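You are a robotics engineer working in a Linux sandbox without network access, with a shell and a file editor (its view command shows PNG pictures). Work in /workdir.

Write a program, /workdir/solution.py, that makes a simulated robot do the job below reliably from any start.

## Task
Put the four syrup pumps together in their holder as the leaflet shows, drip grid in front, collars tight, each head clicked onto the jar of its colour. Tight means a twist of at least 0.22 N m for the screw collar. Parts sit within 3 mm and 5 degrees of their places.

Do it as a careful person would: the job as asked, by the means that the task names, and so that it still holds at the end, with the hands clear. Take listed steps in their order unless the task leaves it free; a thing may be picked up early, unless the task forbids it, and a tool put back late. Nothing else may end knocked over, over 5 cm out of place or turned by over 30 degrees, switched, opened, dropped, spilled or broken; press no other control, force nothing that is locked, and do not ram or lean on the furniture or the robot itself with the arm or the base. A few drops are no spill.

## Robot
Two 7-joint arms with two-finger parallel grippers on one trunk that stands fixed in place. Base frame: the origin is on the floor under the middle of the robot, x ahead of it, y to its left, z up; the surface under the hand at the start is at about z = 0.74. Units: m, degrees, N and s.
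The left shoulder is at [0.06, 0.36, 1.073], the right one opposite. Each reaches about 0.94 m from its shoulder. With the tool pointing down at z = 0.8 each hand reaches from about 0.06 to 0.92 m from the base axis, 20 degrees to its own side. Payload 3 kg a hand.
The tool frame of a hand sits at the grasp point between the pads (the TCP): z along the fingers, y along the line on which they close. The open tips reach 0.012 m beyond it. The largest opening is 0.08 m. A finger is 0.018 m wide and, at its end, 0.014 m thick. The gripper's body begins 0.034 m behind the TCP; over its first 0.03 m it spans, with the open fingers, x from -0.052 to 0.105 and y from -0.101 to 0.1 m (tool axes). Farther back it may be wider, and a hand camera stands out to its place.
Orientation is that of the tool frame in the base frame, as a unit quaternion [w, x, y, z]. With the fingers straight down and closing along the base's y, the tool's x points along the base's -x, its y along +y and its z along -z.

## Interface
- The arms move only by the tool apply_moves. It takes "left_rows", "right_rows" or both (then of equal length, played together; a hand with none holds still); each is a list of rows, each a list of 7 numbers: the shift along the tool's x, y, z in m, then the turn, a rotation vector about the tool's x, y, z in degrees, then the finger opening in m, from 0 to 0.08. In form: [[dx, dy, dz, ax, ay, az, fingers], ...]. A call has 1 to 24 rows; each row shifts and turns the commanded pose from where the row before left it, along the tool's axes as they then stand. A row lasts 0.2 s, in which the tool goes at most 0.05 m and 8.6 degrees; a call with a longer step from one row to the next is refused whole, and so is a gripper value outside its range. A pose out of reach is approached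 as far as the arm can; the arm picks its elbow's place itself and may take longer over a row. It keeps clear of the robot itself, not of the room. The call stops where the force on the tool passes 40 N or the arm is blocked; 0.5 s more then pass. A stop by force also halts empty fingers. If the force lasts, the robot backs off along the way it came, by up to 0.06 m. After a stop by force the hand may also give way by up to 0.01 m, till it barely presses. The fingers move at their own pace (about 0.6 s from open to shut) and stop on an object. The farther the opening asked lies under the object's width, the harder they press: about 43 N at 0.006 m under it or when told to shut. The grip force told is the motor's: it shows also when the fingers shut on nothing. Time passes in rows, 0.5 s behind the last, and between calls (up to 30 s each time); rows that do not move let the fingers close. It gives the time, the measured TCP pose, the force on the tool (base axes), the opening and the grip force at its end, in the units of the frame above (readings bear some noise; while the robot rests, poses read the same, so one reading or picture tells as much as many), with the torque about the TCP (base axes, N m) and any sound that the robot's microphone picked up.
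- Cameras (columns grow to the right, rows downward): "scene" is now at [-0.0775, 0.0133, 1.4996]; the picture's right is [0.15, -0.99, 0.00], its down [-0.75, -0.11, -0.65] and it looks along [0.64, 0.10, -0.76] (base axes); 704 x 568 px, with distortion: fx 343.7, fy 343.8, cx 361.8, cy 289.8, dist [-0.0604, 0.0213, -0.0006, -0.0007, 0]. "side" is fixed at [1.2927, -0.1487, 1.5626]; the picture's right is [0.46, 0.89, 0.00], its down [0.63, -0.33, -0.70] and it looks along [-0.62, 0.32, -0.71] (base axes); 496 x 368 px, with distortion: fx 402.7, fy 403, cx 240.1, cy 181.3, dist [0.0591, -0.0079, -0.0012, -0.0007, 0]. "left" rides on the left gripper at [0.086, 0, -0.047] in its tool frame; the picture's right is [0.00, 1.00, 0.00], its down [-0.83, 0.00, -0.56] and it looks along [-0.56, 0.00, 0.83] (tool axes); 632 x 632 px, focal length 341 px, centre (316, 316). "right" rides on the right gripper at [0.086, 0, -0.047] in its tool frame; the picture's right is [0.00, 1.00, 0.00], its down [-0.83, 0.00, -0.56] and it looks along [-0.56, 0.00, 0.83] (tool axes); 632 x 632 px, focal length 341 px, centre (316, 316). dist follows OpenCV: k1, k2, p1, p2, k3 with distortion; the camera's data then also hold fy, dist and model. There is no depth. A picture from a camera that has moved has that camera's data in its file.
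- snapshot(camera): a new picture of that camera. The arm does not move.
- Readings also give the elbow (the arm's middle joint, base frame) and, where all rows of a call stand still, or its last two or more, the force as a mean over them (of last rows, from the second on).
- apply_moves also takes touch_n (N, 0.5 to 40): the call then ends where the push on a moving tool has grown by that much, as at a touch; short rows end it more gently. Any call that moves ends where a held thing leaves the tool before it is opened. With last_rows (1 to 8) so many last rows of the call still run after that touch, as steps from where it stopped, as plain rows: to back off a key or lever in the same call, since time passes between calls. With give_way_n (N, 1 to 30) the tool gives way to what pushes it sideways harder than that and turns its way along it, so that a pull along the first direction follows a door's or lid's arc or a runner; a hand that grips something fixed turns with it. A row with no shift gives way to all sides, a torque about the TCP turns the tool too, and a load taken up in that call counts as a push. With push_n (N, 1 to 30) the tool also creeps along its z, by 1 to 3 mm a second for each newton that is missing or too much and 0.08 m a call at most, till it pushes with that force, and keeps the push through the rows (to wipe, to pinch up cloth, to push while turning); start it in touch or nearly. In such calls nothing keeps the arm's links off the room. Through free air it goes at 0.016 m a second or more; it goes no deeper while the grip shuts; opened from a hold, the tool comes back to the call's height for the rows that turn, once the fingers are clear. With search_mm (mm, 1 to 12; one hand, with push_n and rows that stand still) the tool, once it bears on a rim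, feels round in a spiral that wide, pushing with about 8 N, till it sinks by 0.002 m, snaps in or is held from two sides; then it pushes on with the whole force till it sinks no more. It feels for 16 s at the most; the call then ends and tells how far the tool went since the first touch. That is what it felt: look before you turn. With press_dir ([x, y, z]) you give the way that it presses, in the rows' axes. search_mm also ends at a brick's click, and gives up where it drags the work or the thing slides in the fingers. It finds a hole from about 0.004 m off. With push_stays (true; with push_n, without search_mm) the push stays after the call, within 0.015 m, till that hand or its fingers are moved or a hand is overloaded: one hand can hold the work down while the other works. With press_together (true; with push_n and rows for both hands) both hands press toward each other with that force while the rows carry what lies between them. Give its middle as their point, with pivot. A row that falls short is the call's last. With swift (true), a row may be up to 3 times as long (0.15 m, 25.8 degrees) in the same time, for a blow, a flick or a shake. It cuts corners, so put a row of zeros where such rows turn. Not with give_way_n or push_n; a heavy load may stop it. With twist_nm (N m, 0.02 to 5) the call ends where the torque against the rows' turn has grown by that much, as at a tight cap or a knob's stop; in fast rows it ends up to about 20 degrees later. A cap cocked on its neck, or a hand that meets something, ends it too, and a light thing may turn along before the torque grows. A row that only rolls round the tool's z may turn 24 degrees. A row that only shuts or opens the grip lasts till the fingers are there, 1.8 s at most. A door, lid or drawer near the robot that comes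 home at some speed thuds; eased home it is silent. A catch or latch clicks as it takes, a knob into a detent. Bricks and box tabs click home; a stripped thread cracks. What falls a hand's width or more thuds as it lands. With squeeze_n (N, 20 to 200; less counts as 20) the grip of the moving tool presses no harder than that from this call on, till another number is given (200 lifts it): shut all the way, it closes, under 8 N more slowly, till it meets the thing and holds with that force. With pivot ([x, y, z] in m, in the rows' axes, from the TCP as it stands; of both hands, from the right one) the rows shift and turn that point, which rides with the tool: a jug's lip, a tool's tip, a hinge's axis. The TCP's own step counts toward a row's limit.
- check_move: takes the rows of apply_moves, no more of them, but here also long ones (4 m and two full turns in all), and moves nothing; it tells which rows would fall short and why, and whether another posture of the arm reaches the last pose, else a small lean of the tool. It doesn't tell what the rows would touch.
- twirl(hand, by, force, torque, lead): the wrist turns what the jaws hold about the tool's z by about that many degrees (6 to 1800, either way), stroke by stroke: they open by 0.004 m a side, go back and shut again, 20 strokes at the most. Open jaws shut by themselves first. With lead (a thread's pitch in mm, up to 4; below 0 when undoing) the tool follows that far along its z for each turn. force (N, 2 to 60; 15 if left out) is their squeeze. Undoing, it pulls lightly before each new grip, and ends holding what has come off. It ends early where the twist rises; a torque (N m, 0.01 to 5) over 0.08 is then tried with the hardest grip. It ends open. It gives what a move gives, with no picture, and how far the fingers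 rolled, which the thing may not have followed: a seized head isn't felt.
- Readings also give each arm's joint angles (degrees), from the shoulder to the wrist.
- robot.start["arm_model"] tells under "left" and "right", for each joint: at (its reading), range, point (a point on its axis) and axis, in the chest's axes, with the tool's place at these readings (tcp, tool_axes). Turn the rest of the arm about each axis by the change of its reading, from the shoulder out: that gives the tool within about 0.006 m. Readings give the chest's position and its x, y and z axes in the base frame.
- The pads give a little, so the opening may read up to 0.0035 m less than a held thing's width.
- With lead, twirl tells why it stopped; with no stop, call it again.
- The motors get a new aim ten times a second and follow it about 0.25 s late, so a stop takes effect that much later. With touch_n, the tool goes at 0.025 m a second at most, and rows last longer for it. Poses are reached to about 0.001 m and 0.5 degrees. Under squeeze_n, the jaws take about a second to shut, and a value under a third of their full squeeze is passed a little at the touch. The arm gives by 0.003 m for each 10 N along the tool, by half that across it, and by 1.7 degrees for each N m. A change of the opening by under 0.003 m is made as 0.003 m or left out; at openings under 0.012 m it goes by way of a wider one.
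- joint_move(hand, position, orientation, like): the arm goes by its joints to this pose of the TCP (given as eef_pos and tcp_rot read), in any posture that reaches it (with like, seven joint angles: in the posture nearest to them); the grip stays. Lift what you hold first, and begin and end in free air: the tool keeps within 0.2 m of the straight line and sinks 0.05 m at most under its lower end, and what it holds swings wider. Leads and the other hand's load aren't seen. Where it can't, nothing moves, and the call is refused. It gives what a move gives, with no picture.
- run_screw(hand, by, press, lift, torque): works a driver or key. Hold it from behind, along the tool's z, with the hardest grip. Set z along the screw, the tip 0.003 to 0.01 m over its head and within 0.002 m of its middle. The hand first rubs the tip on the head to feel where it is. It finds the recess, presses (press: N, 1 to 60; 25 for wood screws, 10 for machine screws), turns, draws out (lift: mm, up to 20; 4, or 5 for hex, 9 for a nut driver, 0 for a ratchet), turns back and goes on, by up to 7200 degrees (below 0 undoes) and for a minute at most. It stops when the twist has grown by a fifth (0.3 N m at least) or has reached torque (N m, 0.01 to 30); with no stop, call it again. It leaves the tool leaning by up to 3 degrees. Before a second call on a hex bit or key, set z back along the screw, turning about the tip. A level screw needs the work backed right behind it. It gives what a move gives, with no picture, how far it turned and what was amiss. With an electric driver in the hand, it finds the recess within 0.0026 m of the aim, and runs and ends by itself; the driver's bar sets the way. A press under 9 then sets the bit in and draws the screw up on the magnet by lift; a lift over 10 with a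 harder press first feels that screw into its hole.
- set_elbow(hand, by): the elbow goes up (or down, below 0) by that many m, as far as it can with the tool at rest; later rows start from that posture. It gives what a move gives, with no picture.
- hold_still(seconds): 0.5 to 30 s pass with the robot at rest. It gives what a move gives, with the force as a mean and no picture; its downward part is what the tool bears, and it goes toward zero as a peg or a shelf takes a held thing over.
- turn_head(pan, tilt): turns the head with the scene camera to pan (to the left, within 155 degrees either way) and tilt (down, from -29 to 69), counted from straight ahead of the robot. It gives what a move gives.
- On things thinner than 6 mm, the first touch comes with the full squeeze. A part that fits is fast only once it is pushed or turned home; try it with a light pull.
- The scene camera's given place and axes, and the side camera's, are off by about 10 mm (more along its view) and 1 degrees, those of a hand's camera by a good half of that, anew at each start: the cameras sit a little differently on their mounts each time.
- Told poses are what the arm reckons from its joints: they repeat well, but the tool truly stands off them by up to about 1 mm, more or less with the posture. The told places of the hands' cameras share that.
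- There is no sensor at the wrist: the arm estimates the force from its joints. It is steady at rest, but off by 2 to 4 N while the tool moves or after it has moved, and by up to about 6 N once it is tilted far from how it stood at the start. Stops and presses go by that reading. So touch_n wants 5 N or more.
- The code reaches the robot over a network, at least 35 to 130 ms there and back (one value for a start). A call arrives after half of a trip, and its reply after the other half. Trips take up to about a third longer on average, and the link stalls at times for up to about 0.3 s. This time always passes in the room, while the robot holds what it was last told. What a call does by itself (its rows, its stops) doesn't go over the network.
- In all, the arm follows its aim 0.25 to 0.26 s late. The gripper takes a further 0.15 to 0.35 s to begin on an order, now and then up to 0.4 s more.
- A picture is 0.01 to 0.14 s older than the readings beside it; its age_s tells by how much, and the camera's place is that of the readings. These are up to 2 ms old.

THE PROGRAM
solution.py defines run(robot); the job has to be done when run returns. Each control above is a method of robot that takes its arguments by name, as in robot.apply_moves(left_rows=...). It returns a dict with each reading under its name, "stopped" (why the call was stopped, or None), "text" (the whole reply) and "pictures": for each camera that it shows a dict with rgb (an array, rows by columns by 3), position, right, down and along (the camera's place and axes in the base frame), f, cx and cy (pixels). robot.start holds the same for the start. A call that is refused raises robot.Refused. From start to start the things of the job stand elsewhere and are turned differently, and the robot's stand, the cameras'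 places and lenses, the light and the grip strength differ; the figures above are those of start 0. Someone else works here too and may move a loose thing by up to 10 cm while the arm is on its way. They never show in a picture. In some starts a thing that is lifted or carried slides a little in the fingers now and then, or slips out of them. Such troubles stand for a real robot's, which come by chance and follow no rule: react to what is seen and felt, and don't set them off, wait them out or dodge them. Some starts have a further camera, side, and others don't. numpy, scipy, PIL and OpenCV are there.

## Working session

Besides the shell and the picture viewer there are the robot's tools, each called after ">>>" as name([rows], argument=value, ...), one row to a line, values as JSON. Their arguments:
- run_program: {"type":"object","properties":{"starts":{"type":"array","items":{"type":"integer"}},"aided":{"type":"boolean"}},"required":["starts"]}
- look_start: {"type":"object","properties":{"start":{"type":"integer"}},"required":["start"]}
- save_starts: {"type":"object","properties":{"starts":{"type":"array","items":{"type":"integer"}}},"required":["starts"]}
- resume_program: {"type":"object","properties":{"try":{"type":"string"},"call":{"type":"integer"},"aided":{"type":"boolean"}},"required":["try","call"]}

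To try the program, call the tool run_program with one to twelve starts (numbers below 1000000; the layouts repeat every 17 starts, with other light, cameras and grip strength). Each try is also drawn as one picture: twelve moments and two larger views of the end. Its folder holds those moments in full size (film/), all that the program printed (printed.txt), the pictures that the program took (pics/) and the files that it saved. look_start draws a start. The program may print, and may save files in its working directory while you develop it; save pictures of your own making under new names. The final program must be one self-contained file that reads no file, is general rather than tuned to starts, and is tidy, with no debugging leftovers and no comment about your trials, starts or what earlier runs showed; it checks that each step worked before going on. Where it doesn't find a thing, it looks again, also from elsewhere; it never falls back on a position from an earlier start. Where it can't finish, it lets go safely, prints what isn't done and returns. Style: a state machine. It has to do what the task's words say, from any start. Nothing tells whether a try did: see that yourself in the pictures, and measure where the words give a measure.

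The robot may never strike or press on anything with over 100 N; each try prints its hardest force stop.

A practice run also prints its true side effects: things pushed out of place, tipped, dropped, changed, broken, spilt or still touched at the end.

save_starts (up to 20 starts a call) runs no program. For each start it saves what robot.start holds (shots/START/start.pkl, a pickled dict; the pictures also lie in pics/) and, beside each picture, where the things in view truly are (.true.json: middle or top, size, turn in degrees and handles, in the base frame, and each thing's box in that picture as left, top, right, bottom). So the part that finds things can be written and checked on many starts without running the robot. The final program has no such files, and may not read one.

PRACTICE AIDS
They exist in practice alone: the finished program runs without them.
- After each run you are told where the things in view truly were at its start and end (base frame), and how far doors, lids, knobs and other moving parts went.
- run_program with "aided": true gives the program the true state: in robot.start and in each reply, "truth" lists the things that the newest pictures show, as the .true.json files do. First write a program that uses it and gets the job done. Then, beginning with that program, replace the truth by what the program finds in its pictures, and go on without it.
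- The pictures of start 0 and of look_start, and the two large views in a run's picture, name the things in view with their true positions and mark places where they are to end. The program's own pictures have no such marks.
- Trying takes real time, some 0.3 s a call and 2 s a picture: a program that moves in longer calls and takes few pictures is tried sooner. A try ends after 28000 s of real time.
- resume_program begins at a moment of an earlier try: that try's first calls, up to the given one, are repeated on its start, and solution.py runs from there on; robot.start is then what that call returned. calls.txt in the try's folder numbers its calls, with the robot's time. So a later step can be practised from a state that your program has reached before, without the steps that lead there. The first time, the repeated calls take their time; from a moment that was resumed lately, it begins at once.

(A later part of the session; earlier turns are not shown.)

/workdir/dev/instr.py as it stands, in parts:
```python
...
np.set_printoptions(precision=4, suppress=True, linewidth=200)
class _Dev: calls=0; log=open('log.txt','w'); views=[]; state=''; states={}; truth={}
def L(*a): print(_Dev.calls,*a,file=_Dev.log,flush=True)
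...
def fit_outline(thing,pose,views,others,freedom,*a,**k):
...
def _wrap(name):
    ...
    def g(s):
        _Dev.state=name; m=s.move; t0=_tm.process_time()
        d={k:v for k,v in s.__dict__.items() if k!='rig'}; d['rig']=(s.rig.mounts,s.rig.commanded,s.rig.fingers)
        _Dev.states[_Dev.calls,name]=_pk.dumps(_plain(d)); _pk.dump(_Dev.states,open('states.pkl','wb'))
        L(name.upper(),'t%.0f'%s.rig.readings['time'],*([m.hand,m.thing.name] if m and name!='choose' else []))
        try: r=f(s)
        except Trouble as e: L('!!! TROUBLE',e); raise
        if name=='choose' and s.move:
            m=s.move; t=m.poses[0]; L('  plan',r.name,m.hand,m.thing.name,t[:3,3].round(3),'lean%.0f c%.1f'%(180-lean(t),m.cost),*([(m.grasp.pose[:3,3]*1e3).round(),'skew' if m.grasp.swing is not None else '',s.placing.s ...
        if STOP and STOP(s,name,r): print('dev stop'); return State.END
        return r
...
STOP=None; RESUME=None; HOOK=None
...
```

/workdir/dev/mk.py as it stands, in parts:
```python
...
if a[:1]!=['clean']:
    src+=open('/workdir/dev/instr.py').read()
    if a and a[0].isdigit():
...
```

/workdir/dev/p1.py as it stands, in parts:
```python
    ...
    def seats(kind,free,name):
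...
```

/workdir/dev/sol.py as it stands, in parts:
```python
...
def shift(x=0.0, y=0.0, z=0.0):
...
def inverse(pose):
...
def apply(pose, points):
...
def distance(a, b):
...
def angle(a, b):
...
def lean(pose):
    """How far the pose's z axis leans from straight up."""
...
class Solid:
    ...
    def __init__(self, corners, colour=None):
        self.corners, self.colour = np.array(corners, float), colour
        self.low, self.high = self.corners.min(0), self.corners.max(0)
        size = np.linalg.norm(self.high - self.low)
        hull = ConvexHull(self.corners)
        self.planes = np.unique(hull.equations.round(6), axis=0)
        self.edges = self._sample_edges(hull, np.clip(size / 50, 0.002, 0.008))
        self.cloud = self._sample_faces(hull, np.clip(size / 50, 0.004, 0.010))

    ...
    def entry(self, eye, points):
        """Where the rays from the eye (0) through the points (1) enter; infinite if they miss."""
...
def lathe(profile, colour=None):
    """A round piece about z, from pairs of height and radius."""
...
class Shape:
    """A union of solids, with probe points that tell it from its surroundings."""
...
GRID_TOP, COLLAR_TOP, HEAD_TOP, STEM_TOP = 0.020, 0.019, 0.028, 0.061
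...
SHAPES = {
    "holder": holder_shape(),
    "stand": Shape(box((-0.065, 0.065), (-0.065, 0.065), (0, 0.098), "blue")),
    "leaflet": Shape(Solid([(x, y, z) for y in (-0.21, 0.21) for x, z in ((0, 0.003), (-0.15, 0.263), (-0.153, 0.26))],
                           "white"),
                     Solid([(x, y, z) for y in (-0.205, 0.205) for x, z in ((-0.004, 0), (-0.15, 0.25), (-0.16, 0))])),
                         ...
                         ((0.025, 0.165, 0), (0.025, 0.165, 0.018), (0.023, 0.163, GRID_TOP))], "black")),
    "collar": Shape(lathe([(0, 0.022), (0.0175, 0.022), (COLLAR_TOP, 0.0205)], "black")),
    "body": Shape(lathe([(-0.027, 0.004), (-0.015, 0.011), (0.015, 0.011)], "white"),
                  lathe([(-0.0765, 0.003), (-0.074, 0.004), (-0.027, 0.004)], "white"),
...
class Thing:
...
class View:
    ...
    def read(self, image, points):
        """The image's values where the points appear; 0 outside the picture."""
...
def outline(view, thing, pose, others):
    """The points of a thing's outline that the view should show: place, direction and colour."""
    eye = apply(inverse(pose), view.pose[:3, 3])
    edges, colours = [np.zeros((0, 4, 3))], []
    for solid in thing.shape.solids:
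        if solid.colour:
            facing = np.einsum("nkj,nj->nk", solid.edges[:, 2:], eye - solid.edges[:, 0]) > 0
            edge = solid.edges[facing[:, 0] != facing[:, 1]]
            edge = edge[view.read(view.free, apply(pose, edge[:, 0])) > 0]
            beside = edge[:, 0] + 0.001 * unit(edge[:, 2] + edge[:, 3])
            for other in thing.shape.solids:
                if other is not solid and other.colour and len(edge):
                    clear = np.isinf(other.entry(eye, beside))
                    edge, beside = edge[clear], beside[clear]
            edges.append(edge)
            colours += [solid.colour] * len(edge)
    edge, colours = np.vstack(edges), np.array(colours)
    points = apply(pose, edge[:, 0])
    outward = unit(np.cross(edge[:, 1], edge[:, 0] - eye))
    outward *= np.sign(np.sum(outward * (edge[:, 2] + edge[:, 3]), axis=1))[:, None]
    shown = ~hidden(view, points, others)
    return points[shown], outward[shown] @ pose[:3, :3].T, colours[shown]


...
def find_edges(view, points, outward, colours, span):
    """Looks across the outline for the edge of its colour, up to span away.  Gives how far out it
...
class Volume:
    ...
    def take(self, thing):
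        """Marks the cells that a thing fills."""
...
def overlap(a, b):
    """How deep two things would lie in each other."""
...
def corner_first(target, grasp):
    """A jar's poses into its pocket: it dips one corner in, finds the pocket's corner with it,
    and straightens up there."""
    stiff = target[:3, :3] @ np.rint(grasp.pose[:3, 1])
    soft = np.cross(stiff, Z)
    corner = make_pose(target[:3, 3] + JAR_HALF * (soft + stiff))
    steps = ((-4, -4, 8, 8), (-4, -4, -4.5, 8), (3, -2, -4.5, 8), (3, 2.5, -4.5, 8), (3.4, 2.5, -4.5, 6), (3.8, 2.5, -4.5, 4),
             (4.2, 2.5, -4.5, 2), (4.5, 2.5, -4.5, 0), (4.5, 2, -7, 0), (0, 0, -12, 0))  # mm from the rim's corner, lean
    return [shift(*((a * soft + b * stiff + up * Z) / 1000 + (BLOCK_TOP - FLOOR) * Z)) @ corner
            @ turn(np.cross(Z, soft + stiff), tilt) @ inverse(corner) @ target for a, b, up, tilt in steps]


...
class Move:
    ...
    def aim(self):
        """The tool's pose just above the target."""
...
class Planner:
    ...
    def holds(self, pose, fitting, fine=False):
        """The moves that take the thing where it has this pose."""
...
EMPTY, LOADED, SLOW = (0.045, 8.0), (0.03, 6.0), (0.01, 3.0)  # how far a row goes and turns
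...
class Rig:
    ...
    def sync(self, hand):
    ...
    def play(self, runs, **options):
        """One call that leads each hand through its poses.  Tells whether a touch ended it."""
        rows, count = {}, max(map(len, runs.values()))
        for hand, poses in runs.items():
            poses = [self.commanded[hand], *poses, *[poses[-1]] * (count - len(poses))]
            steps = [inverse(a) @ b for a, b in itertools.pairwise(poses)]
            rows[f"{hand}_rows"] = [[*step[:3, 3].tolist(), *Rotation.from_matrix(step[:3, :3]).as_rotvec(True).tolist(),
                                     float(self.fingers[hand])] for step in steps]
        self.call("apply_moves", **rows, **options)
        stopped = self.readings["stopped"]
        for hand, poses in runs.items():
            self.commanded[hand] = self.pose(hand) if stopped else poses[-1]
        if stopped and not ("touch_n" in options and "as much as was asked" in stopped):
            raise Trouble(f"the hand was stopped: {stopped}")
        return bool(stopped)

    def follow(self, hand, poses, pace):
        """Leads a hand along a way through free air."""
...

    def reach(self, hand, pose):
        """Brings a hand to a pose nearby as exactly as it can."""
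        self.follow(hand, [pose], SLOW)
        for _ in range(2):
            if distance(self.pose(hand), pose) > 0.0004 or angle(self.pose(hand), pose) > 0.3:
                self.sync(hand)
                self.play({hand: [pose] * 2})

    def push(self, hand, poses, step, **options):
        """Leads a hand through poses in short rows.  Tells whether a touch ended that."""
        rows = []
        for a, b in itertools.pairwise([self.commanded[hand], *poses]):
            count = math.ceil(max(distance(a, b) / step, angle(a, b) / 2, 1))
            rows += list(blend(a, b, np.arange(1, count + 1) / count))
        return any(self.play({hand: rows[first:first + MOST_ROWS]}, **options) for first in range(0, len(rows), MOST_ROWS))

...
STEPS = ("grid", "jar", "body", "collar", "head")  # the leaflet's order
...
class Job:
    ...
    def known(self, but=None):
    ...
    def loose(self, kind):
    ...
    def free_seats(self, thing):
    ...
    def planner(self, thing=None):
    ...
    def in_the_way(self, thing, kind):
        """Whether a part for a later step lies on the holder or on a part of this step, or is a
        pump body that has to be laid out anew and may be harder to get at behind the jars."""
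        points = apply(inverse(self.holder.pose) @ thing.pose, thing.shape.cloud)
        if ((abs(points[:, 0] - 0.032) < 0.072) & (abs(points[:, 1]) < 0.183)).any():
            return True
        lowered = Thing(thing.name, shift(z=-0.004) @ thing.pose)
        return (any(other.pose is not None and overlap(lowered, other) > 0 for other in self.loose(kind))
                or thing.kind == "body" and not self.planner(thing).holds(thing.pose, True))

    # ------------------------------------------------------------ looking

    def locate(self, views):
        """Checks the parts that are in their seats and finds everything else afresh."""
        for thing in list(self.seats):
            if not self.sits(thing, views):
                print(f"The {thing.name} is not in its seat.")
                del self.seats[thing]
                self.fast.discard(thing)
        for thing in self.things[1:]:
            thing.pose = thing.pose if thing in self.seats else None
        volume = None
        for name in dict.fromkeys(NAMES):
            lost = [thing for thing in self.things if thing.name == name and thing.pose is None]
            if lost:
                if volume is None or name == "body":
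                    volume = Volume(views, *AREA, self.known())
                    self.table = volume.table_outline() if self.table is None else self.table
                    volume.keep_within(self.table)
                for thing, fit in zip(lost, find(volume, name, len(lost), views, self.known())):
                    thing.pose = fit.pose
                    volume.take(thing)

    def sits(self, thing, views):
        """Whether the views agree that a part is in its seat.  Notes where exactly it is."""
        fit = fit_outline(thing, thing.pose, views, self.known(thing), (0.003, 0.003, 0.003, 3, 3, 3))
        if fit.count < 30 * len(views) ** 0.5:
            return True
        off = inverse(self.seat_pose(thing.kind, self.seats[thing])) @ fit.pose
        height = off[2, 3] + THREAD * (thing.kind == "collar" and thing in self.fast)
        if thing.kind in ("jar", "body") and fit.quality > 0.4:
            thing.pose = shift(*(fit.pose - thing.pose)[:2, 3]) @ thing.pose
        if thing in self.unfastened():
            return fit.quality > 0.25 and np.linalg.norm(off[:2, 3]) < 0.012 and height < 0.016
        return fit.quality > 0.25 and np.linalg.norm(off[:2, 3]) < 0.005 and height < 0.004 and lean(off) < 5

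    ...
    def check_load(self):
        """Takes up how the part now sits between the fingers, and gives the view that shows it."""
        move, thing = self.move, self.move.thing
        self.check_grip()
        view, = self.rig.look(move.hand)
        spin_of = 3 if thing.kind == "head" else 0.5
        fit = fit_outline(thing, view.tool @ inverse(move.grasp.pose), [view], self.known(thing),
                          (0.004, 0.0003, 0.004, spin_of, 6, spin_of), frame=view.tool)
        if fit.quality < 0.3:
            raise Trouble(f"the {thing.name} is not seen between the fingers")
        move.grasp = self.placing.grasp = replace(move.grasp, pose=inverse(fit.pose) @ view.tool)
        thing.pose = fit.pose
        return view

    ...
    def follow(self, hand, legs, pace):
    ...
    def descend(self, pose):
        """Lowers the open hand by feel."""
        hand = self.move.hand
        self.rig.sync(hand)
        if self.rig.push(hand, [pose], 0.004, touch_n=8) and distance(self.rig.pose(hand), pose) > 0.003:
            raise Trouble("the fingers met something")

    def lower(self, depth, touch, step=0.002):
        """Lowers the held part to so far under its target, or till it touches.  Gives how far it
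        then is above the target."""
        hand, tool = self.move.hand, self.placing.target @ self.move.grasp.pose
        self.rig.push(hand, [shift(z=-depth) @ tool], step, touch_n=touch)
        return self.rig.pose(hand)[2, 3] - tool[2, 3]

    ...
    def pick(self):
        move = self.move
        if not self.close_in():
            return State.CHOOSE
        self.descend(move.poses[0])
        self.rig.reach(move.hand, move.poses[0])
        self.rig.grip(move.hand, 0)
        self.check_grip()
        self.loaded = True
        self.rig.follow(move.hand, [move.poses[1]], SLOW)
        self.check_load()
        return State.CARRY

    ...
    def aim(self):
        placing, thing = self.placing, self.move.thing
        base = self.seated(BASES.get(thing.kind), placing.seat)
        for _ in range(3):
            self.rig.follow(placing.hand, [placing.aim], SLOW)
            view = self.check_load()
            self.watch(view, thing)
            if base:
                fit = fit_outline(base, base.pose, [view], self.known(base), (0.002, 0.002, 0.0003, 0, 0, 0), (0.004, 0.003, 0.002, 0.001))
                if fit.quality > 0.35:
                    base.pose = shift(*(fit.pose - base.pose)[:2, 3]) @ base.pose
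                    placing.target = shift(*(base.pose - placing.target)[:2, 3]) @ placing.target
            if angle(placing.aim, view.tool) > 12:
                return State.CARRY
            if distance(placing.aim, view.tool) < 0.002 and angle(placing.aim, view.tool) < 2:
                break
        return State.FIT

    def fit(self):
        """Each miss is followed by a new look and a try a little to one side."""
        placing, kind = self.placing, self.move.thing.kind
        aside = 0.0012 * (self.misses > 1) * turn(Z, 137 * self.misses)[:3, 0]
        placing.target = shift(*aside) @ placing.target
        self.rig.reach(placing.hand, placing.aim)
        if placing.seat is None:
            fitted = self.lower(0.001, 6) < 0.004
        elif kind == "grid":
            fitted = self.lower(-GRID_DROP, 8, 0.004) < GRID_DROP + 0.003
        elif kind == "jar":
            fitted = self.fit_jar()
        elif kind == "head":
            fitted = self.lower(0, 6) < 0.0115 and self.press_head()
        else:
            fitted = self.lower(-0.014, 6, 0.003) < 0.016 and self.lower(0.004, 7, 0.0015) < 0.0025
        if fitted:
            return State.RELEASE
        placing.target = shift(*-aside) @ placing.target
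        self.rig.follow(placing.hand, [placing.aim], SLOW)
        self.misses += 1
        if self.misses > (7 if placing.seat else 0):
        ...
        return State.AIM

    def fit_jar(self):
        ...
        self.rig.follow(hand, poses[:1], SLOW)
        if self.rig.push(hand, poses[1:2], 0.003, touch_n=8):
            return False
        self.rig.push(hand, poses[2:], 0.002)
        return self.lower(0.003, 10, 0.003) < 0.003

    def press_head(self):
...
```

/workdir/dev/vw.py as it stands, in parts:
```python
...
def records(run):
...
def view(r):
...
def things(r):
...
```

```bash
cd /workdir; cat > dev/ed.py <<'EOF'
def ed(f,*pairs):
    import glob
    p=glob.glob('/workdir/src/%s_*.py'%f)[0]; s=open(p).read()
    for a,b in zip(pairs[::2],pairs[1::2]):
        assert s.count(a)==1,(s.count(a),a[:80]); s=s.replace(a,b)
    open(p,'w').write(s)
def between(f,a,b,new):
    import glob
    p=glob.glob('/workdir/src/%s_*.py'%f)[0]; s=open(p).read(); assert s.count(a)==1,(s.count(a),a); i=s.index(a); j=s.index(b,i+1) if b else len(s)
    open(p,'w').write(s[:i]+new+s[j:])
EOF
cd dev; python - <<'EOF'
from ed import *
ed('a','''        self.low, self.high = self.corners.min(0), self.corners.max(0)
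''','''        self.low, self.high = self.corners.min(0), self.corners.max(0)
        self.marking = self.high[2] - self.low[2] < 0.0005  # it stands for a patch on another piece
''','''    "collar": Shape(lathe([(0, 0.022), (0.0175, 0.022), (COLLAR_TOP, 0.0205)], "black")),
''','''    "collar": Shape(lathe([(0, 0.022), (0.0175, 0.022)], "black"), lathe([(0.0175, 0.022), (COLLAR_TOP, 0.0205)], "metal"),
                    lathe([(COLLAR_TOP, 0.0098), (COLLAR_TOP + 0.0001, 0.0098)], "black")),
''')
ed('b','''                    clear = np.isinf(other.entry(eye, beside))
''','''                    clear = other.entry(eye, beside) > (1 if solid.marking else 1000)
''')
EOF
cat > t12.py <<'EOF'
from vw import *
R={r['call']:r for r in records(22)}
for rad in (0.0094,0.0097,0.010,0.0103):
  SHAPES['collar']=Shape(*SHAPES['collar'].solids[:2],lathe([(COLLAR_TOP, rad), (COLLAR_TOP + 0.0001, rad)], "black"))
  for c in (71,75,83):
    r=R[c]; v=view(r); K,t=things(r)
    f=fit_outline(t,t.pose,[v],[],(0.004,0.004,0.004,3,3,3)); p,o,col=outline(v,t,f.pose,[]); off,cl,px=find_edges(v,p,o,col,0.002)
    hole=np.linalg.norm(apply(inverse(f.pose),p)[:,:2],axis=1)<0.012
    print(rad,c,round(f.quality,2),f.count,((f.pose-t.pose)[:3,3]*1e3).round(1),round(angle(f.pose,t.pose),1),'hole',hole.sum(),np.median(off[hole]*1e3).round(2),cl[hole].mean().round(2))
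EOF
python t12.py
```

```text
0.0094 71 0.91 154 [ 0.7 -0.4 -0.7] 0.5 hole 15 0.05 0.36
0.0094 75 0.82 154 [-0.1 -0.3 -0.3] 0.4 hole 14 -0.14 0.41
0.0094 83 0.8 106 [ 0.  -0.  -0.3] 1.2 hole 15 -0.15 0.83
0.0097 71 0.91 154 [ 0.7 -0.4 -0.7] 0.5 hole 15 -0.16 0.36
0.0097 75 0.82 154 [-0.1 -0.3 -0.3] 0.6 hole 14 -0.33 0.41
0.0097 83 0.79 107 [ 0.1 -0.2 -0.5] 1.3 hole 15 -0.28 0.83
0.01 71 0.91 154 [ 0.6 -0.4 -0.7] 0.5 hole 15 -0.47 0.36
0.01 75 0.82 154 [-0.1 -0.3 -0.3] 0.5 hole 14 -0.59 0.41
0.01 83 0.79 107 [ 0.1 -0.4 -0.6] 1.5 hole 15 -0.39 0.83
0.0103 71 0.91 154 [ 0.6 -0.4 -0.7] 0.5 hole 15 -0.74 0.36
0.0103 75 0.76 154 [-0.1 -0.3 -0.3] 0.5 hole 14 -0.82 0.41
0.0103 83 0.79 107 [ 0.1 -0.4 -0.6] 1.5 hole 15 -0.58 0.82
```

```bash
cd /workdir/dev; python - <<'EOF'
from ed import *
ed('a','(COLLAR_TOP, 0.0098), (COLLAR_TOP + 0.0001, 0.0098)','(COLLAR_TOP, 0.0094), (COLLAR_TOP + 0.0001, 0.0094)')
between('e','    steps = ((-4, -4, 8, 8)','    return [shift(*((a * soft','''    steps = ((-4, -4, 8, 10), (-4, -4, -4.2, 10), (2.5, -2, -4.2, 10), (2.5, 2.5, -4.2, 10), (3, 2.5, -4.2, 7),
             (3.6, 2.5, -4.2, 4), (4.2, 2.5, -4.2, 0), (4.2, 2, -7, 0), (0, 0, -12, 0))  # mm from the rim's corner, lean
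''')
between('f','    def reach(self','    def push(self','')
ed('f','''        if stopped and not ("touch_n" in options and "as much as was asked" in stopped):''','''        if stopped and not ("touch_n" in options and "the force on the tool" in stopped):''')
between('g','''        points = apply(inverse(self.holder.pose) @ thing.pose''','''
    # ------------------------------------------------------------ looking''','''        lowered = Thing(thing.name, shift(z=-0.004) @ thing.pose)
        return (any(other.pose is not None and overlap(lowered, other) > 0 for other in (self.holder, *self.loose(kind)))
                or thing.kind == "body" and not self.planner(thing).holds(thing.pose, True))
''')
ed('g','''                    volume.take(thing)
''','''                    volume.take(thing)
                    for seat, pose in self.free_seats(thing) if thing.kind in STEPS and self.holder.pose is not None else ():
                        if distance(pose, fit.pose) < 0.006 and lean(fit.pose) < 6:
                            self.seats[thing] = seat
''','''        fit = fit_outline(thing, thing.pose, views, self.known(thing), (0.003, 0.003, 0.003, 3, 3, 3))
''','''        free = (0.002, 0.002, 0, 0, 0, 1) if thing.kind == "grid" and thing in self.fast else (0.003, 0.003, 0.003, 3, 3, 3)
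        fit = fit_outline(thing, thing.pose, views, self.known(thing), free)
''','''        fit = fit_outline(thing, view.tool @ inverse(move.grasp.pose), [view], self.known(thing),
                          (0.004, 0.0003, 0.004, spin_of, 6, spin_of), frame=view.tool)
''','''        near, far = (fit_outline(thing, view.tool @ inverse(move.grasp.pose), [view], self.known(thing),
                                 (slide, 0.0003, slide, spin_of, swing, spin_of), spans, view.tool)
                     for slide, swing, spans in ((0.001, 2, (0.002, 0.0015, 0.001)), (0.004, 6, (0.012, 0.008, 0.005, 0.003, 0.002, 0.001))))
        fit = far if far.quality > near.quality + 0.08 else near
''','''        self.rig.reach(move.hand, move.poses[0])
        self.rig.grip''','''        self.rig.grip''','''        self.rig.reach(move.hand, move.poses[0])
        while''','''        while''','''        self.rig.reach(placing.hand, placing.aim)
''','','''        self.rig.push(hand, [shift(z=-depth) @ tool], step, touch_n=touch)
''','''        self.rig.sync(hand)
        level = shift(z=max(-depth, self.rig.pose(hand)[2, 3] - tool[2, 3] - step)) @ tool
        self.rig.push(hand, [level, shift(z=-depth) @ tool], step, touch_n=touch)
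''','''        if self.rig.push(hand, poses[1:2], 0.003, touch_n=8):
            return False
        self.rig.push(hand, poses[2:], 0.002)
        return self.lower(0.003, 10, 0.003) < 0.003
''','''        return (not self.rig.push(hand, poses[1:2], 0.003, touch_n=8) and not self.rig.push(hand, poses[2:], 0.002, touch_n=30)
                and self.lower(0.003, 10, 0.003) < 0.003)
''','''            fitted = self.lower(0, 6) < 0.0115 and self.press_head()''','''            fitted = self.lower(-0.02, 6) < 0.022 and self.lower(0, 6, 0.0015) < 0.0115 and self.press_head()''',
'''        self.rig.follow(placing.hand, [placing.aim], SLOW)
        self.misses += 1''','''        self.rig.follow(placing.hand, [shift(z=placing.aim[2, 3] - self.rig.pose(placing.hand)[2, 3]) @ self.rig.pose(placing.hand)], SLOW)
        self.misses += 1''')
EOF
python mk.py 22 133 choose; cat > lg.sh <<'EOF'
#!/bin/bash
# lg.sh run from to [all]
f=$(ls -d /workdir/runs/$(printf %03d $1)_*)/log.txt
if [ -n "$4" ]; then awk -v a=$2 -v b=$3 '$1>=a && $1<=b' $f | cut -c1-${4}; else awk -v a=${2:-0} -v b=${3:-99999} '$1>=a && $1<=b' $f | grep -v "^[0-9]*     [at]\|# find\|CHOOSE\|CARRY\| PICK t\|RELEASE\| AIM " | cut -c1-130; fi
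EOF
chmod +x lg.sh
```

```text
/workdir/runs/022_start7
```

>>> resume_program(try="runs/022_start7", call=133, aided=true)

```text
start 7: the program ran to its end; ended at 7608 s after 3887 calls; force stops 0; side effects: none; picture: runs/025_start7/film.png
truly, at the start (base frame, m): drip grid middle [0.752, 0.006, 0.75], turned -89.0 degrees; strawberry syrup jar middle [0.79, 0.235, 0.792], turned 72.0 degrees; pump body middle [0.49, 0.014, 0.752], turned 167.0 degrees; pineapple syrup jar middle [0.77, 0.318, 0.792], turned -83.0 degrees; pump body middle [0.467, -0.26, 0.752], turned 116.0 degrees; mint syrup jar middle [0.801, 0.475, 0.792], turned -53.0 degrees; pump body middle [0.833, -0.025, 0.752], turned -17.0 degrees; grape syrup jar middle [0.684, 0.404, 0.792], turned -92.0 degrees; pump body middle [0.828, -0.31, 0.752], turned 17.0 degrees; screw collar middle [0.573, -0.152, 0.749], turned 69.0 degrees; red pump head middle [0.474, 0.289, 0.754], turned -54.0 degrees; screw collar middle [0.593, -0.309, 0.749], turned 27.0 degrees; yellow pump head middle [0.464, 0.447, 0.754], turned -63.0 degrees; screw collar middle [0.524, -0.433, 0.749], turned 147.0 degrees; green pump head middle [0.628, 0.295, 0.754], turned -81.0 degrees; screw collar middle [0.605, -0.393, 0.749], turned -89.0 degrees
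truly, at the end (base frame, m): drip grid middle [0.584, 0.05, 0.754], turned -90.0 degrees; strawberry syrup jar middle [0.656, 0.185, 0.796], turned 89.0 degrees; pump body middle [0.655, 0.004, 0.825], turned -144.0 degrees; pineapple syrup jar middle [0.656, 0.094, 0.796], turned -89.0 degrees; pump body middle [0.654, -0.085, 0.825], turned -169.0 degrees; mint syrup jar middle [0.655, 0.005, 0.796], turned -88.0 degrees; pump body middle [0.657, 0.185, 0.825], turned -134.0 degrees; grape syrup jar middle [0.655, -0.085, 0.796], turned -89.0 degrees; pump body middle [0.656, 0.094, 0.825], turned 97.0 degrees; screw collar middle [0.655, -0.085, 0.844], turned 63.0 degrees; red pump head middle [0.635, 0.185, 0.898], turned -90.0 degrees; screw collar middle [0.656, 0.185, 0.844], turned 19.0 degrees; yellow pump head middle [0.634, 0.094, 0.897], turned -90.0 degrees; screw collar middle [0.656, 0.094, 0.844], turned 141.0 degrees; green pump head middle [0.628, 0.295, 0.754], turned -81.0 degrees; screw collar middle [0.655, 0.005, 0.844], turned -96.0 degrees
carry: the hand was stopped: stopped in row 6 (left hand): the held thing left the tool; the commanded pose is now the measured one
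fit: the purple head does not go home
The yellow jar is not in its seat.
The red head is not in its seat.
The yellow head is not in its seat.
The body is not in its seat.
click: the yellow head does not click
The red head is not in its seat.
click: the yellow head does not click
click: the yellow head does not click
The yellow jar is not in its seat.
click: the yellow head does not click
No body can be taken.
The yellow head is not in its seat.
The red head is not in its seat.
The yellow jar is not in its seat.
No jar can be taken.
The red head is not in its seat.
No body can be taken.
The red head is not in its seat.
The yellow head is not in its seat.
The yellow jar is not in its seat.
No jar can be taken.
The red head is not in its seat.
No jar can be taken.
The red head is not in its seat.
No jar can be taken.
The yellow head is not in its seat.
The red head is not in its seat.
No jar can be taken.
The red head is not in its seat.
The yellow head is not in its seat.
No jar can be taken.
The red head is not in its seat.
The yellow head is not in its seat.
No jar can be taken.
The red head is not in its seat.
No jar can be taken.
The red head is not in its seat.
No jar can be taken.
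The red head is not in its seat.
The yellow head is not in its seat.
No jar can be taken.
The red head is not in its seat.
The yellow head is not in its seat.
No jar can be taken.
The red head is not in its seat.
No jar can be taken.
The red head is not in its seat.
No jar can be taken.
The red head is not in its seat.
The yellow head is not in its seat.
No jar can be taken.
The red head is not in its seat.
No jar can be taken.
The red head is not in its seat.
The yellow head is not in its seat.
No jar can be taken.
The red head is not in its seat.
The yellow head is not in its seat.
No jar can be taken.
The red head is not in its seat.
The yellow head is not in its seat.
No jar can be taken.
The red head is not in its seat.
The yellow head is not in its seat.
No jar can be taken.
The red head is not in its seat.
The yellow head is not in its seat.
No body can be taken.
The red head is not in its seat.
The yellow head is not in its seat.
The yellow jar is not in its seat.
Not done: yellow jar not fitted, body not fitted, yellow head not fitted, green head not fitted, purple head not fitted
calls 4020 t 7608 real 11716 cpu 6786
```

```bash
cd /workdir/dev; python - <<'EOF'
s=open('instr.py').read()
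s=s.replace("        if STOP and STOP(s,name,r):","        _Dev.surveys+=name=='survey'\n        if _Dev.surveys>=MAXS and name=='survey' or _tm.time()-_Dev.t0>MAXT or STOP and STOP(s,name,r):")
s=s.replace("class _Dev: calls=0;","MAXS=5; MAXT=2400\nclass _Dev: surveys=0; t0=_tm.time(); calls=0;")
open('instr.py','w').write(s)
EOF
./lg.sh 25 133 720 | grep -v "# sight\|FIT t\|# watch" | cut -c1-112 | head -130
```

```text
133   plan PICK left red jar [0.789 0.235 0.82 ] lean0 c0.0 [ 0.  0. 80.]  red c0.1 cpu1
159   # sits red jar q0.96 n125 [-0.3  1.3 -0.6] [ 0.2  0.  -0.3] err [0.2 0.4 0.6]
159   plan PICK left yellow jar [0.769 0.317 0.82 ] lean0 c0.0 [ 0.  0. 80.]  yellow c0.1 cpu1
184   # sits yellow jar q0.90 n126 [ 0.5  1.3 -0.2] [-0.4 -0.1 -0.3] err [0.5 0.3 0.2]
184   plan PICK left purple jar [0.683 0.404 0.82 ] lean0 c0.0 [ 0.  0. 80.]  purple c0.3 cpu1
209   # sits purple jar q1.00 n126 [-1.2 -0.7 -0.6] [ 0.  -0.2  0.1] err [0.2 0.3 0.6]
209   plan PICK left green jar [0.8   0.475 0.82 ] lean0 c0.0 [ 0.  0. 80.]  green c0.3 cpu1
234   # sits green jar q0.93 n126 [-0.1  0.9 -0.7] [-0.5  0.3 -0.2] err [0.2 0.7 0.7]
234   plan PICK right body [0.501 0.07  0.76 ] lean23 c0.2 [ 0.  0. 51.]  green c1.4 cpu1
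252   # aim green jar q0.00 n0 [0. 0. 0.] [0. 0. 0.] err [0.4 1.1 0. ]
259   # sits body q0.85 n82 [-0.   0.5 -0.5] [ 0.3 -0.1  0. ] err [ 0.4 -0.4  0.2]
259   plan PICK left body [0.454 0.09  0.758] lean24 c0.2 [ 0.  0. 51.]  red c1.3 cpu1
277   # aim red jar q0.00 n0 [0. 0. 0.] [0. 0. 0.] err [0.2 0.2 0. ]
284   # sits body q0.96 n77 [ 0.1  0.1 -0.6] [-0.5  0.8  0. ] err [1.2 0.1 0.4]
284   plan PICK right body [ 0.518 -0.234  0.761] lean23 c0.1 [ 0.  0. 51.]  purple c1.5 cpu1
303   # aim purple jar q0.00 n0 [-0.  0.  0.] [0. 0. 0.] err [0.  0.3 0. ]
310   # sits body q0.89 n81 [-0.4 -0.1 -0.2] [0.2 0.4 0. ] err [ 0.4  0.4 -0.1]
310   plan PICK right body [ 0.842 -0.367  0.759] lean8 c0.2 [ 0.  0. 51.]  yellow c3.2 cpu0
328   # aim yellow jar q0.00 n0 [ 0. -0.  0.] [0. 0. 0.] err [0.3 0.6 0. ]
335   # sits body q1.00 n51 [-0.5 -0.3 -0. ] [ 0.1  0.9 -0.1] err [ 0.8 -0.1 -0.2]
335   plan PICK left collar [ 0.459 -0.137  0.764] lean0 c0.0 [ 0.  0. 24.]  purple c0.7 cpu7
353   # aim body q0.98 n54 [ 0.2  0.4 -0. ] [0. 0. 0.] err [ 0.2  0.1 -0.2]
359   # sits collar q0.92 n125 [ 0.1 -0.6 -0.5] [0.  0.1 0. ] err [ 0.1  0.7 -0.1]
359   plan TIGHTEN left collar [ 0.654 -0.086  0.865] lean0 c0.6 cpu0
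359 TIGHTEN t625 left collar
367   # sits collar q0.89 n127 [ 0.8  0.6 -0.3] [-0.1  0.1  0.2] err [ 0.4  0.5 -0.2]
367   plan PICK right collar [ 0.604 -0.394  0.764] lean0 c0.0 [ 0.  0. 24.]  green c0.8 cpu4
385   # aim body q0.99 n46 [-0.6 -0.  -0. ] [0. 0. 0.] err [ 0.1  0.7 -0.2]
391   # sits collar q0.82 n126 [ 0.8 -0.3 -0.2] [ 0.3 -0.  -0. ] err [ 0.2 -0.  -0.4]
391   plan TIGHTEN left collar [0.654 0.005 0.865] lean0 c0.6 cpu0
391 TIGHTEN t756 left collar
400   # sits collar q0.83 n125 [ 0.5 -1.   0.2] [-0.1 -0.1 -0.1] err [ 0.5  0.7 -0.7]
400   plan PICK right collar [ 0.522 -0.433  0.764] lean0 c0.2 [ 0.  0. 24.]  yellow c1.1 cpu2
419   # aim body q0.96 n46 [ 0.5 -0.2 -0. ] [0. 0. 0.] err [ 0.2  0.1 -0.2]
425   # sits collar q0.61 n126 [-2.   0.7  0. ] [-0.5  0.1  0.1] err [ 1.2  0.4 -0.6]
425   plan TIGHTEN left collar [0.656 0.095 0.865] lean0 c0.6 cpu0
425 TIGHTEN t895 left collar
434   # sits collar q0.59 n127 [-1.7 -0.4  0.2] [ 0.   0.5 -0.2] err [ 0.9  0.5 -0.8]
434   plan PICK right collar [ 0.593 -0.31   0.766] lean20 c1.4 [ 0.  0. 26.]  red c2.1 cpu1
452   # aim body q0.97 n66 [ 0.9 -0.1  0. ] [0. 0. 0.] err [ 0.2  0.1 -0.3]
458   # sits collar q0.81 n126 [ 0.3 -0.8 -0.4] [ 0.2 -0.4  0.1] err [-1.1  0.9 -0.1]
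458   plan TIGHTEN left collar [0.656 0.186 0.865] lean0 c0.6 cpu0
458 TIGHTEN t1031 left collar
467   # sits collar q0.68 n128 [-1.3 -1.4 -0.3] [ 0.3  1.1 -0.1] err [ 0.5 -0.5 -0.2]
467   plan PICK left purple head [0.585 0.419 0.757] lean0 c0.1 [ 0.  0. 17.]  purple c0.3 cpu1
481 !!! TROUBLE the hand was stopped: stopped in row 6 (left hand): the held thing left the tool; the commanded 
481 RECOVER t1148 left purple head
483 SURVEY t1152
521   # sits grid q0.72 n878 [-0.8 -0.1  0. ] [ 0.   0.  -0.2] err [0.8 0.6 0. ]
521   # sits red jar q0.64 n889 [-0.7 -1.1 -0.2] [0.5 0.1 0.2] err [ 0.9 -0.7  0.2]
521   # sits yellow jar q0.44 n891 [-0.5 -1.9  1.1] [-1.9 -3.8  0.7] err [-0.1  0.6 -1.1]
521   # sits purple jar q0.55 n821 [0.1 0.7 0. ] [-0.3  0.3  0. ] err [ 0.9  0.6 -0. ]
521   # sits green jar q0.55 n752 [-0.8  0.1  0.1] [1.3 0.3 2.1] err [ 1.2 -0.  -0.1]
521   # sits body q0.87 n431 [-0.3 -0.6 -0.9] [0.6 0.6 0. ] err [ 1.4 -0.7  0.6]
521   # sits body q0.88 n467 [-0.4 -1.3 -0.8] [ 0.3 -0.  -0.1] err [0.6 0.4 0.5]
521   # sits body q0.87 n445 [-0.5  0.9 -0.7] [-0.2  0.2  0.1] err [0.7 1.2 0.5]
521   # sits body q0.86 n436 [-0.9 -0.6 -0.8] [ 0.2 -0.4  0.1] err [ 0.1 -0.3  0.5]
521   # sits collar q0.84 n1323 [0.5 1.  0.1] [ 0.9  0.9 -0.2] err [ 0.7  0.  -0.6]
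521   # sits collar q0.80 n1255 [ 0.4 -0.9  0.4] [0.3 0.7 0.2] err [ 0.6  0.6 -0.9]
521   # sits collar q0.73 n1350 [-2.  -0.8  0.1] [-0.1  0.7  0.4] err [ 1.2 -0.1 -0.7]
521   # sits collar q0.74 n1402 [-1.4 -1.7  0.1] [0.5 0.2 0.5] err [ 0.6 -0.2 -0.6]
521   plan PICK right red head [0.491 0.302 0.758] lean10 c0.4 [ 0.  0. 18.]  red c0.6 cpu1
540   # aim body q0.52 n38 [ 0.6 -0.3 -0. ] [0. 0. 0.] err [ 0.   0.8 -0.2]
548   # sits red head q0.96 n125 [0.  0.2 3.6] [-0.8  0.4  0.5] err [0.7 0.5 0.4]
548   plan CLICK left red head [0.656 0.184 0.912] lean0 c0.0 cpu0
548 CLICK t1255 left red head
557   # sits red head q0.93 n127 [0.8 0.5 2.7] [ 0.2 -0.6  0.3] err [-0.   0.2  1.3]
557   plan PICK left yellow head [0.483 0.457 0.758] lean10 c0.4 [ 0.  0. 18.]  yellow c0.6 cpu1
575   # aim body q0.00 n15 [0. 0. 0.] [0. 0. 0.] err [ 0.2 -0.3 -0.2]
583   # sits yellow head q0.87 n133 [ 0.3 -0.3  3.5] [ 0.2 -1.8  0.2] err [ 0.6  0.  -0.5]
583   plan CLICK left yellow head [0.655 0.094 0.912] lean0 c0.0 cpu0
583 CLICK t1321 left yellow head
590   # sits yellow head q0.98 n127 [ 0.9 -0.5  3.3] [ 0.2 -0.8  0. ] err [-0.   0.2 -0.3]
590   plan PICK left purple head [0.858 0.338 0.758] lean10 c0.4 [ 0.  0. 18.]  purple c0.9 cpu1
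608   # aim body q0.91 n47 [ 1.4  0.9 -0.1] [0. 0. 0.] err [-0.8  0.3 -0.2]
611   # aim body q0.96 n47 [ 0.8 -0.1 -0. ] [0. 0. 0.] err [-1.6  0.4 -0.2]
617   # aim body q0.91 n47 [ 0.  -0.1 -0. ] [0. 0. 0.] err [-1.7  0.5 -0.2]
623   # aim body q0.96 n46 [-0.2 -0.  -0. ] [0. 0. 0.] err [-1.4  0.5 -0.2]
629   # aim body q0.93 n46 [ 0.2  0.1 -0. ] [0. 0. 0.] err [-1.6  0.4 -0.2]
635   # aim body q1.00 n46 [ 0.   0.1 -0. ] [0. 0. 0.] err [-1.7  0.2 -0.2]
641   # aim body q0.96 n46 [-0. -0. -0.] [0. 0. 0.] err [-1.6  0.3 -0.2]
647   # aim body q0.96 n46 [ 0.1 -0.  -0. ] [0. 0. 0.] err [-1.7 -0.7 -0.2]
653   # aim body q0.93 n46 [-0.1 -0.2 -0. ] [0. 0. 0.] err [-1.6 -0.5 -0.2]
656 !!! TROUBLE the purple head does not go home
656 RECOVER t1431 left purple head
662 SURVEY t1448
700   # sits grid q0.71 n847 [-0.7  0.   0. ] [ 0.   0.  -0.2] err [0.7 0.5 0. ]
700   # sits red jar q0.64 n747 [ 0.6 -0.1 -0.1] [0.6 0.5 1. ] err [ 1.4 -0.1  0.1]
700   # sits yellow jar q0.50 n804 [-2.4  0.   1.4] [-5.1 -3.4  0.6] err [-0.2  2.2 -1.4]
700   # sits purple jar q0.55 n784 [0.3 0.2 0.1] [-0.5  0.8 -0. ] err [ 0.9  0.8 -0.1]
700   # sits green jar q0.51 n626 [ 0.4 -1.6  0.2] [0.7 0.6 1. ] err [ 1.1  0.4 -0.2]
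700   # sits body q0.89 n399 [-0.  -0.2 -1. ] [0.3 0.6 0. ] err [ 1.4 -0.4  0.7]
700   # sits body q0.68 n87 [-0.   0.4 -0.2] [-0.3  0.  -0. ] err [ 1.1  0.3 -0. ]
700   # sits body q0.89 n384 [-1.9 -0.7 -0.5] [-0.2  0.3  0.1] err [0.3 0.2 0.2]
700   # sits body q0.79 n87 [ 0.5 -0.2 -0.2] [ 0.1  0.3 -0. ] err [ 0.6 -0.1 -0.1]
700   # sits collar q0.83 n1263 [0.8 0.8 0.2] [0.9 0.4 0.1] err [ 0.4  0.3 -0.7]
700   # sits collar q0.82 n1148 [ 0.5 -1.   0.3] [0.  0.4 0.1] err [ 0.6  0.6 -0.9]
700   # sits collar q0.72 n1090 [-0.9 -1.3  0.2] [-0.8  0.3  0.4] err [ 1.1  0.4 -0.8]
700   # sits collar q0.70 n972 [-0.8 -1.4  0.3] [-0.1  0.5  0.2] err [ 1.   0.5 -0.8]
700   # sits red head q0.92 n1243 [-0.   0.5  4.8] [-0.6  0.9  0.3] err [ 0.8  0.2 -0.8]
700   # sits yellow head q0.86 n1161 [ 0.4 -0.5  4. ] [ 0.6 -0.5  0.2] err [ 0.5  0.2 -1. ]
```

```bash
cd /workdir/dev; ./lg.sh 25 540 557 150; ./lg.sh 25 608 626 150 | grep -v "aim body\|AIM"; ./lg.sh 25 350 367 150; grep -c "check_load" ../runs/025*/log.txt; ./lg.sh 25 133 660 130 | grep check_load | grep "head\|collar" | head -40
```

```text
540   # aim body q0.52 n38 [ 0.6 -0.3 -0. ] [0. 0. 0.] err [ 0.   0.8 -0.2]
540 FIT t1239 right red head
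541     apply r 6 T6 [0.6561, 0.1848, 0.9189] [-1.9, -0.4, -0.4] 0.0319 [-111, -66, 130, 55, 42, 66, -149]
542     apply r 15 T6 [0.656, 0.1841, 0.9055] [-2.3, -1.0, -3.2] 0.0319 [-111, -67, 130, 56, 42, 65, -150] stopped in row 14 (right hand): the force o
543     apply r 16 T30 [0.6561, 0.1848, 0.9027] [-3.5, -3.9, 15.8] 0.0319 [-111, -68, 130, 56, 42, 65, -150]
544     apply r 2  [0.6561, 0.1846, 0.9027] [-1.7, -1.2, 10.0] 0.0319 [-111, -68, 130, 56, 42, 65, -150]
544 RELEASE t1250 right red head
545     apply r 1  [0.656, 0.1846, 0.9027] [-1.6, -0.8, -1.6] 0.0422 [-111, -67, 130, 56, 42, 65, -150]
546     apply r 9  [0.6515, 0.1799, 0.9654] [-1.3, 0.0, -0.5] 0.0422 [-110, -63, 128, 56, 40, 71, -150]
548   # sits red head q0.96 n125 [0.  0.2 3.6] [-0.8  0.4  0.5] err [0.7 0.5 0.4]
548 CHOOSE t1255
548   plan CLICK left red head [0.656 0.184 0.912] lean0 c0.0 cpu0
548 CLICK t1255 left red head
549     apply r 13  [0.5246, -0.1856, 1.046] [-2.4, 0.9, -1.7] 0.0422 [-66, -43, 77, 127, 40, 70, -99]
550     apply r 13  [0.398, -0.5508, 1.1274] [-2.1, -0.9, 0.1] 0.0422 [-91, -50, 48, 138, 35, 82, -61]
551     apply l 12  [0.6558, 0.1834, 0.9821] [0.0, -0.4, -0.6] 0.0395 [-1, 19, 18, 108, -7, 54, 21]
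552     apply l 15 T8 [0.6557, 0.1855, 0.9242] [0.7, 0.7, 0.2] 0.0395 [0, 23, 17, 111, -9, 47, 22]
553     apply l 15 T6 [0.6555, 0.1849, 0.9102] [-0.5, 0.6, -0.3] 0.0395 [0, 24, 17, 111, -10, 45, 23]
554     apply l 11 T30 [0.6554, 0.1851, 0.9002] [0.6, 0.8, 0.1] 0.0395 [1, 25, 16, 112, -10, 44, 23]
555     apply l 9  [0.6562, 0.1852, 0.9706] [0.6, 0.8, -0.9] 0.0395 [0, 19, 18, 109, -7, 52, 21]
557   # sits red head q0.93 n127 [0.8 0.5 2.7] [ 0.2 -0.6  0.3] err [-0.   0.2  1.3]
557 CHOOSE t1278
557   plan PICK left yellow head [0.483 0.457 0.758] lean10 c0.4 [ 0.  0. 18.]  yellow c0.6 cpu1
557 PICK t1278 left yellow head
609     apply l 2  [0.6577, -0.0837, 0.9281] [0.1, 0.6, -1.3] 0.0319 [14, 65, 46, 48, -31, 90, -134]
611 FIT t1368 left purple head
612     apply l 6 T6 [0.6579, -0.0848, 0.9188] [0.0, 0.6, -0.6] 0.0319 [13, 65, 46, 50, -32, 88, -134]
613     apply l 15 T6 [0.6586, -0.0845, 0.9119] [0.2, 1.0, -0.8] 0.0319 [13, 66, 46, 50, -32, 87, -134] stopped in row 11 (left hand): the force on th
614     apply l 4  [0.6582, -0.0839, 0.9296] [-0.7, -1.1, -1.6] 0.0319 [14, 64, 46, 49, -31, 89, -134]
615     apply l 2  [0.6576, -0.0846, 0.9287] [-1.3, -0.9, -1.1] 0.0319 [15, 65, 46, 47, -31, 90, -134]
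617 FIT t1376 left purple head
618     apply l 7 T6 [0.6585, -0.084, 0.9185] [-0.7, -0.3, -0.7] 0.0319 [13, 65, 46, 50, -31, 87, -134]
619     apply l 15 T6 [0.6588, -0.0851, 0.9119] [0.6, -0.6, 0.0] 0.0319 [14, 66, 45, 50, -31, 87, -134] stopped in row 10 (left hand): the force on th
620     apply l 4  [0.6584, -0.0849, 0.9287] [0.4, -0.3, 0.2] 0.0319 [14, 65, 46, 48, -31, 89, -134]
621     apply l 2  [0.6583, -0.0842, 0.9287] [0.7, -0.6, 0.5] 0.0319 [14, 64, 46, 50, -31, 88, -134]
623 FIT t1385 left purple head
624     apply l 6 T6 [0.6585, -0.0862, 0.919] [0.2, 0.2, 0.1] 0.0319 [14, 65, 45, 49, -31, 88, -134]
625     apply l 15 T6 [0.6588, -0.0856, 0.9118] [-0.2, 0.2, 1.7] 0.0319 [14, 65, 45, 50, -31, 87, -134] stopped in row 9 (left hand): the force on the
626     apply l 4  [0.658, -0.0851, 0.9287] [-0.2, 0.7, -0.7] 0.0319 [14, 64, 46, 49, -30, 88, -134]
350     apply l 9  [0.653, -0.0861, 0.9335] [-0.4, -0.6, -1.1] 0.0426 [14, 48, 33, 74, -27, 65, -40]
350 AIM t610 left collar
351     apply l 2  [0.6529, -0.086, 0.9336] [-0.4, -0.6, -1.2] 0.0426 [14, 48, 33, 74, -27, 65, -40]
353   # aim body q0.98 n54 [ 0.2  0.4 -0. ] [0. 0. 0.] err [ 0.2  0.1 -0.2]
353 FIT t612 left collar
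354     apply l 20 T6 [0.6549, -0.0853, 0.8785] [-0.5, 1.6, -1.7] 0.0426 [16, 52, 31, 74, -29, 61, -40]
355     apply l 13 T7 [0.654, -0.0856, 0.8652] [-0.9, 3.4, 3.4] 0.0426 [16, 53, 31, 75, -29, 60, -39]
355 RELEASE t620 left collar
356     apply l 1  [0.6539, -0.0857, 0.8652] [-0.7, 3.2, -1.4] 0.0536 [16, 53, 31, 75, -29, 60, -39]
357     apply l 9  [0.653, -0.0863, 0.9326] [-0.4, 1.8, -1.1] 0.0536 [15, 48, 32, 74, -26, 65, -40]
359   # sits collar q0.92 n125 [ 0.1 -0.6 -0.5] [0.  0.1 0. ] err [ 0.1  0.7 -0.1]
359 CHOOSE t625
359   plan TIGHTEN left collar [ 0.654 -0.086  0.865] lean0 c0.6 cpu0
359 TIGHTEN t625 left collar
360     apply l 2  [0.6539, -0.0858, 0.9345] [-0.4, 1.1, -0.9] 0.0578 [15, 48, 32, 74, -26, 66, -41]
361     apply l 18 T8 [0.6542, -0.0854, 0.8645] [-0.5, 1.0, -0.9] 0.0578 [16, 53, 30, 75, -28, 59, -40]
362     twirl l 0  [0.654, -0.0855, 0.8615] [0.0, 0.0, 0.0] 0.0654 [21, 51, 22, 75, -20, 57, -44] fingers rolled: 360.0
363     twirl l 0  [0.6556, -0.0847, 0.8605] [-0.4, -0.8, -1.9] 0.0642 [24, 51, 18, 75, -15, 56, -46] fingers rolled: 360.0
364     twirl l 0  [0.6553, -0.0847, 0.8605] [1.2, 1.7, -0.1] 0.0638 [22, 51, 21, 75, -18, 57, -62] fingers rolled: 12.0 stopped: the twist at the wri
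365     apply l 9  [0.656, -0.0844, 0.9305] [-1.1, 0.8, -0.8] 0.0638 [21, 46, 22, 74, -16, 63, -63]
367   # sits collar q0.89 n127 [ 0.8  0.6 -0.3] [-0.1  0.1  0.2] err [ 0.4  0.5 -0.2]
367 CHOOSE t708
367   plan PICK right collar [ 0.604 -0.394  0.764] lean0 c0.0 [ 0.  0. 24.]  green c0.8 cpu4
367 PICK t708 right collar
0
```

```bash
cd /workdir/dev; ./lg.sh 25 476 483 170; grep "^[0-9]*     apply r" ../runs/025*/log.txt | awk '$1<551' | awk 'NR%7==0' | sed 's/\] \[[^]]*\] [0-9.]* / /' | cut -c1-90; python vw.py 25 540 575 608 611 557 590 c
```

```text
476     apply l 1  [0.5856, 0.419, 0.7566] [0.9, 0.6, -1.3] 0.0319 [-10, 32, 3, 129, -5, 19, -6]
477     apply l 5  [0.5855, 0.4183, 0.7873] [-0.2, -0.4, -1.5] 0.0319 [-10, 27, 4, 130, -4, 23, -6]
479 CARRY t1144 left purple head
480     apply l 7  [0.5852, 0.4169, 0.937] [1.3, 0.8, -1.5] 0.0319 [-11, 8, 5, 131, -1, 42, -8]
481     apply l 19  [0.604, 0.2764, 0.9369] [0.9, 0.6, -1.4] 0.0 [-2, 11, 10, 126, -4, 43, 9] heard: thud stopped in row 6 (left hand): the held thing left the tool; the 
481 !!! TROUBLE the hand was stopped: stopped in row 6 (left hand): the held thing left the tool; the commanded pose is now the measured one
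481 RECOVER t1148 left purple head
482     apply l 1  [0.6041, 0.276, 0.937] [0.7, 0.3, -2.1] 0.0456 [-2, 11, 10, 126, -4, 43, 9]
483     apply l 9  [0.6043, 0.2761, 1.0068] [-1.3, -0.8, -0.9] 0.0456 [-2, 4, 11, 123, -2, 52, 8]
483 SURVEY t1152
248     apply r 8  [0.5011, 0.0722, 0.9634 [9, 43, 52, 87, -40, 91, -10]
257     apply r 9  [0.6545, 0.005, 0.9538 [-19, 80, 74, 65, -14, 86, -99]
295     apply r 5  [0.5185, -0.2329, 0.7879 [-116, -41, 133, 122, 31, 58, -31]
306     apply r 14 T7 [0.6545, -0.0863, 0.8839 [-150, -76, 132, 43, 80, 128, -144] stopped
319     apply r 1  [0.8422, -0.3658, 0.7596 [-160, -90, 113, 41, 78, 80, -124]
330     apply r 9 T6 [0.6566, 0.096, 0.8986 [-78, -95, 108, 102, 49, -2, -131]
372     apply r 24 T8 [0.6036, -0.3942, 0.7942 [-121, -55, 119, 122, 68, 50, -151]
383     apply r 2  [0.6553, 0.0051, 0.9336 [-101, -59, 112, 86, 55, 73, -100]
405     apply r 24 T8 [0.523, -0.4336, 0.7991 [-59, 28, 44, 139, -47, 27, -141]
416     apply r 2  [0.6546, 0.096, 0.9339 [-116, -53, 138, 70, 35, 69, -143]
436     apply r 11  [0.5924, -0.3105, 0.8907 [-100, -35, 112, 136, 74, 26, -45]
449     apply r 2  [0.6557, 0.1867, 0.9359 [-100, -69, 116, 65, 50, 59, 26]
523     apply r 17  [0.5205, 0.0017, 0.9847 [-79, -32, 111, 112, 29, 62, -74]
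536     apply r 6  [0.4911, 0.3009, 0.9123 [-96, -59, 137, 67, 38, 59, -174]
545     apply r 1  [0.656, 0.1846, 0.9027 [-111, -67, 130, 56, 42, 65, -150]
```

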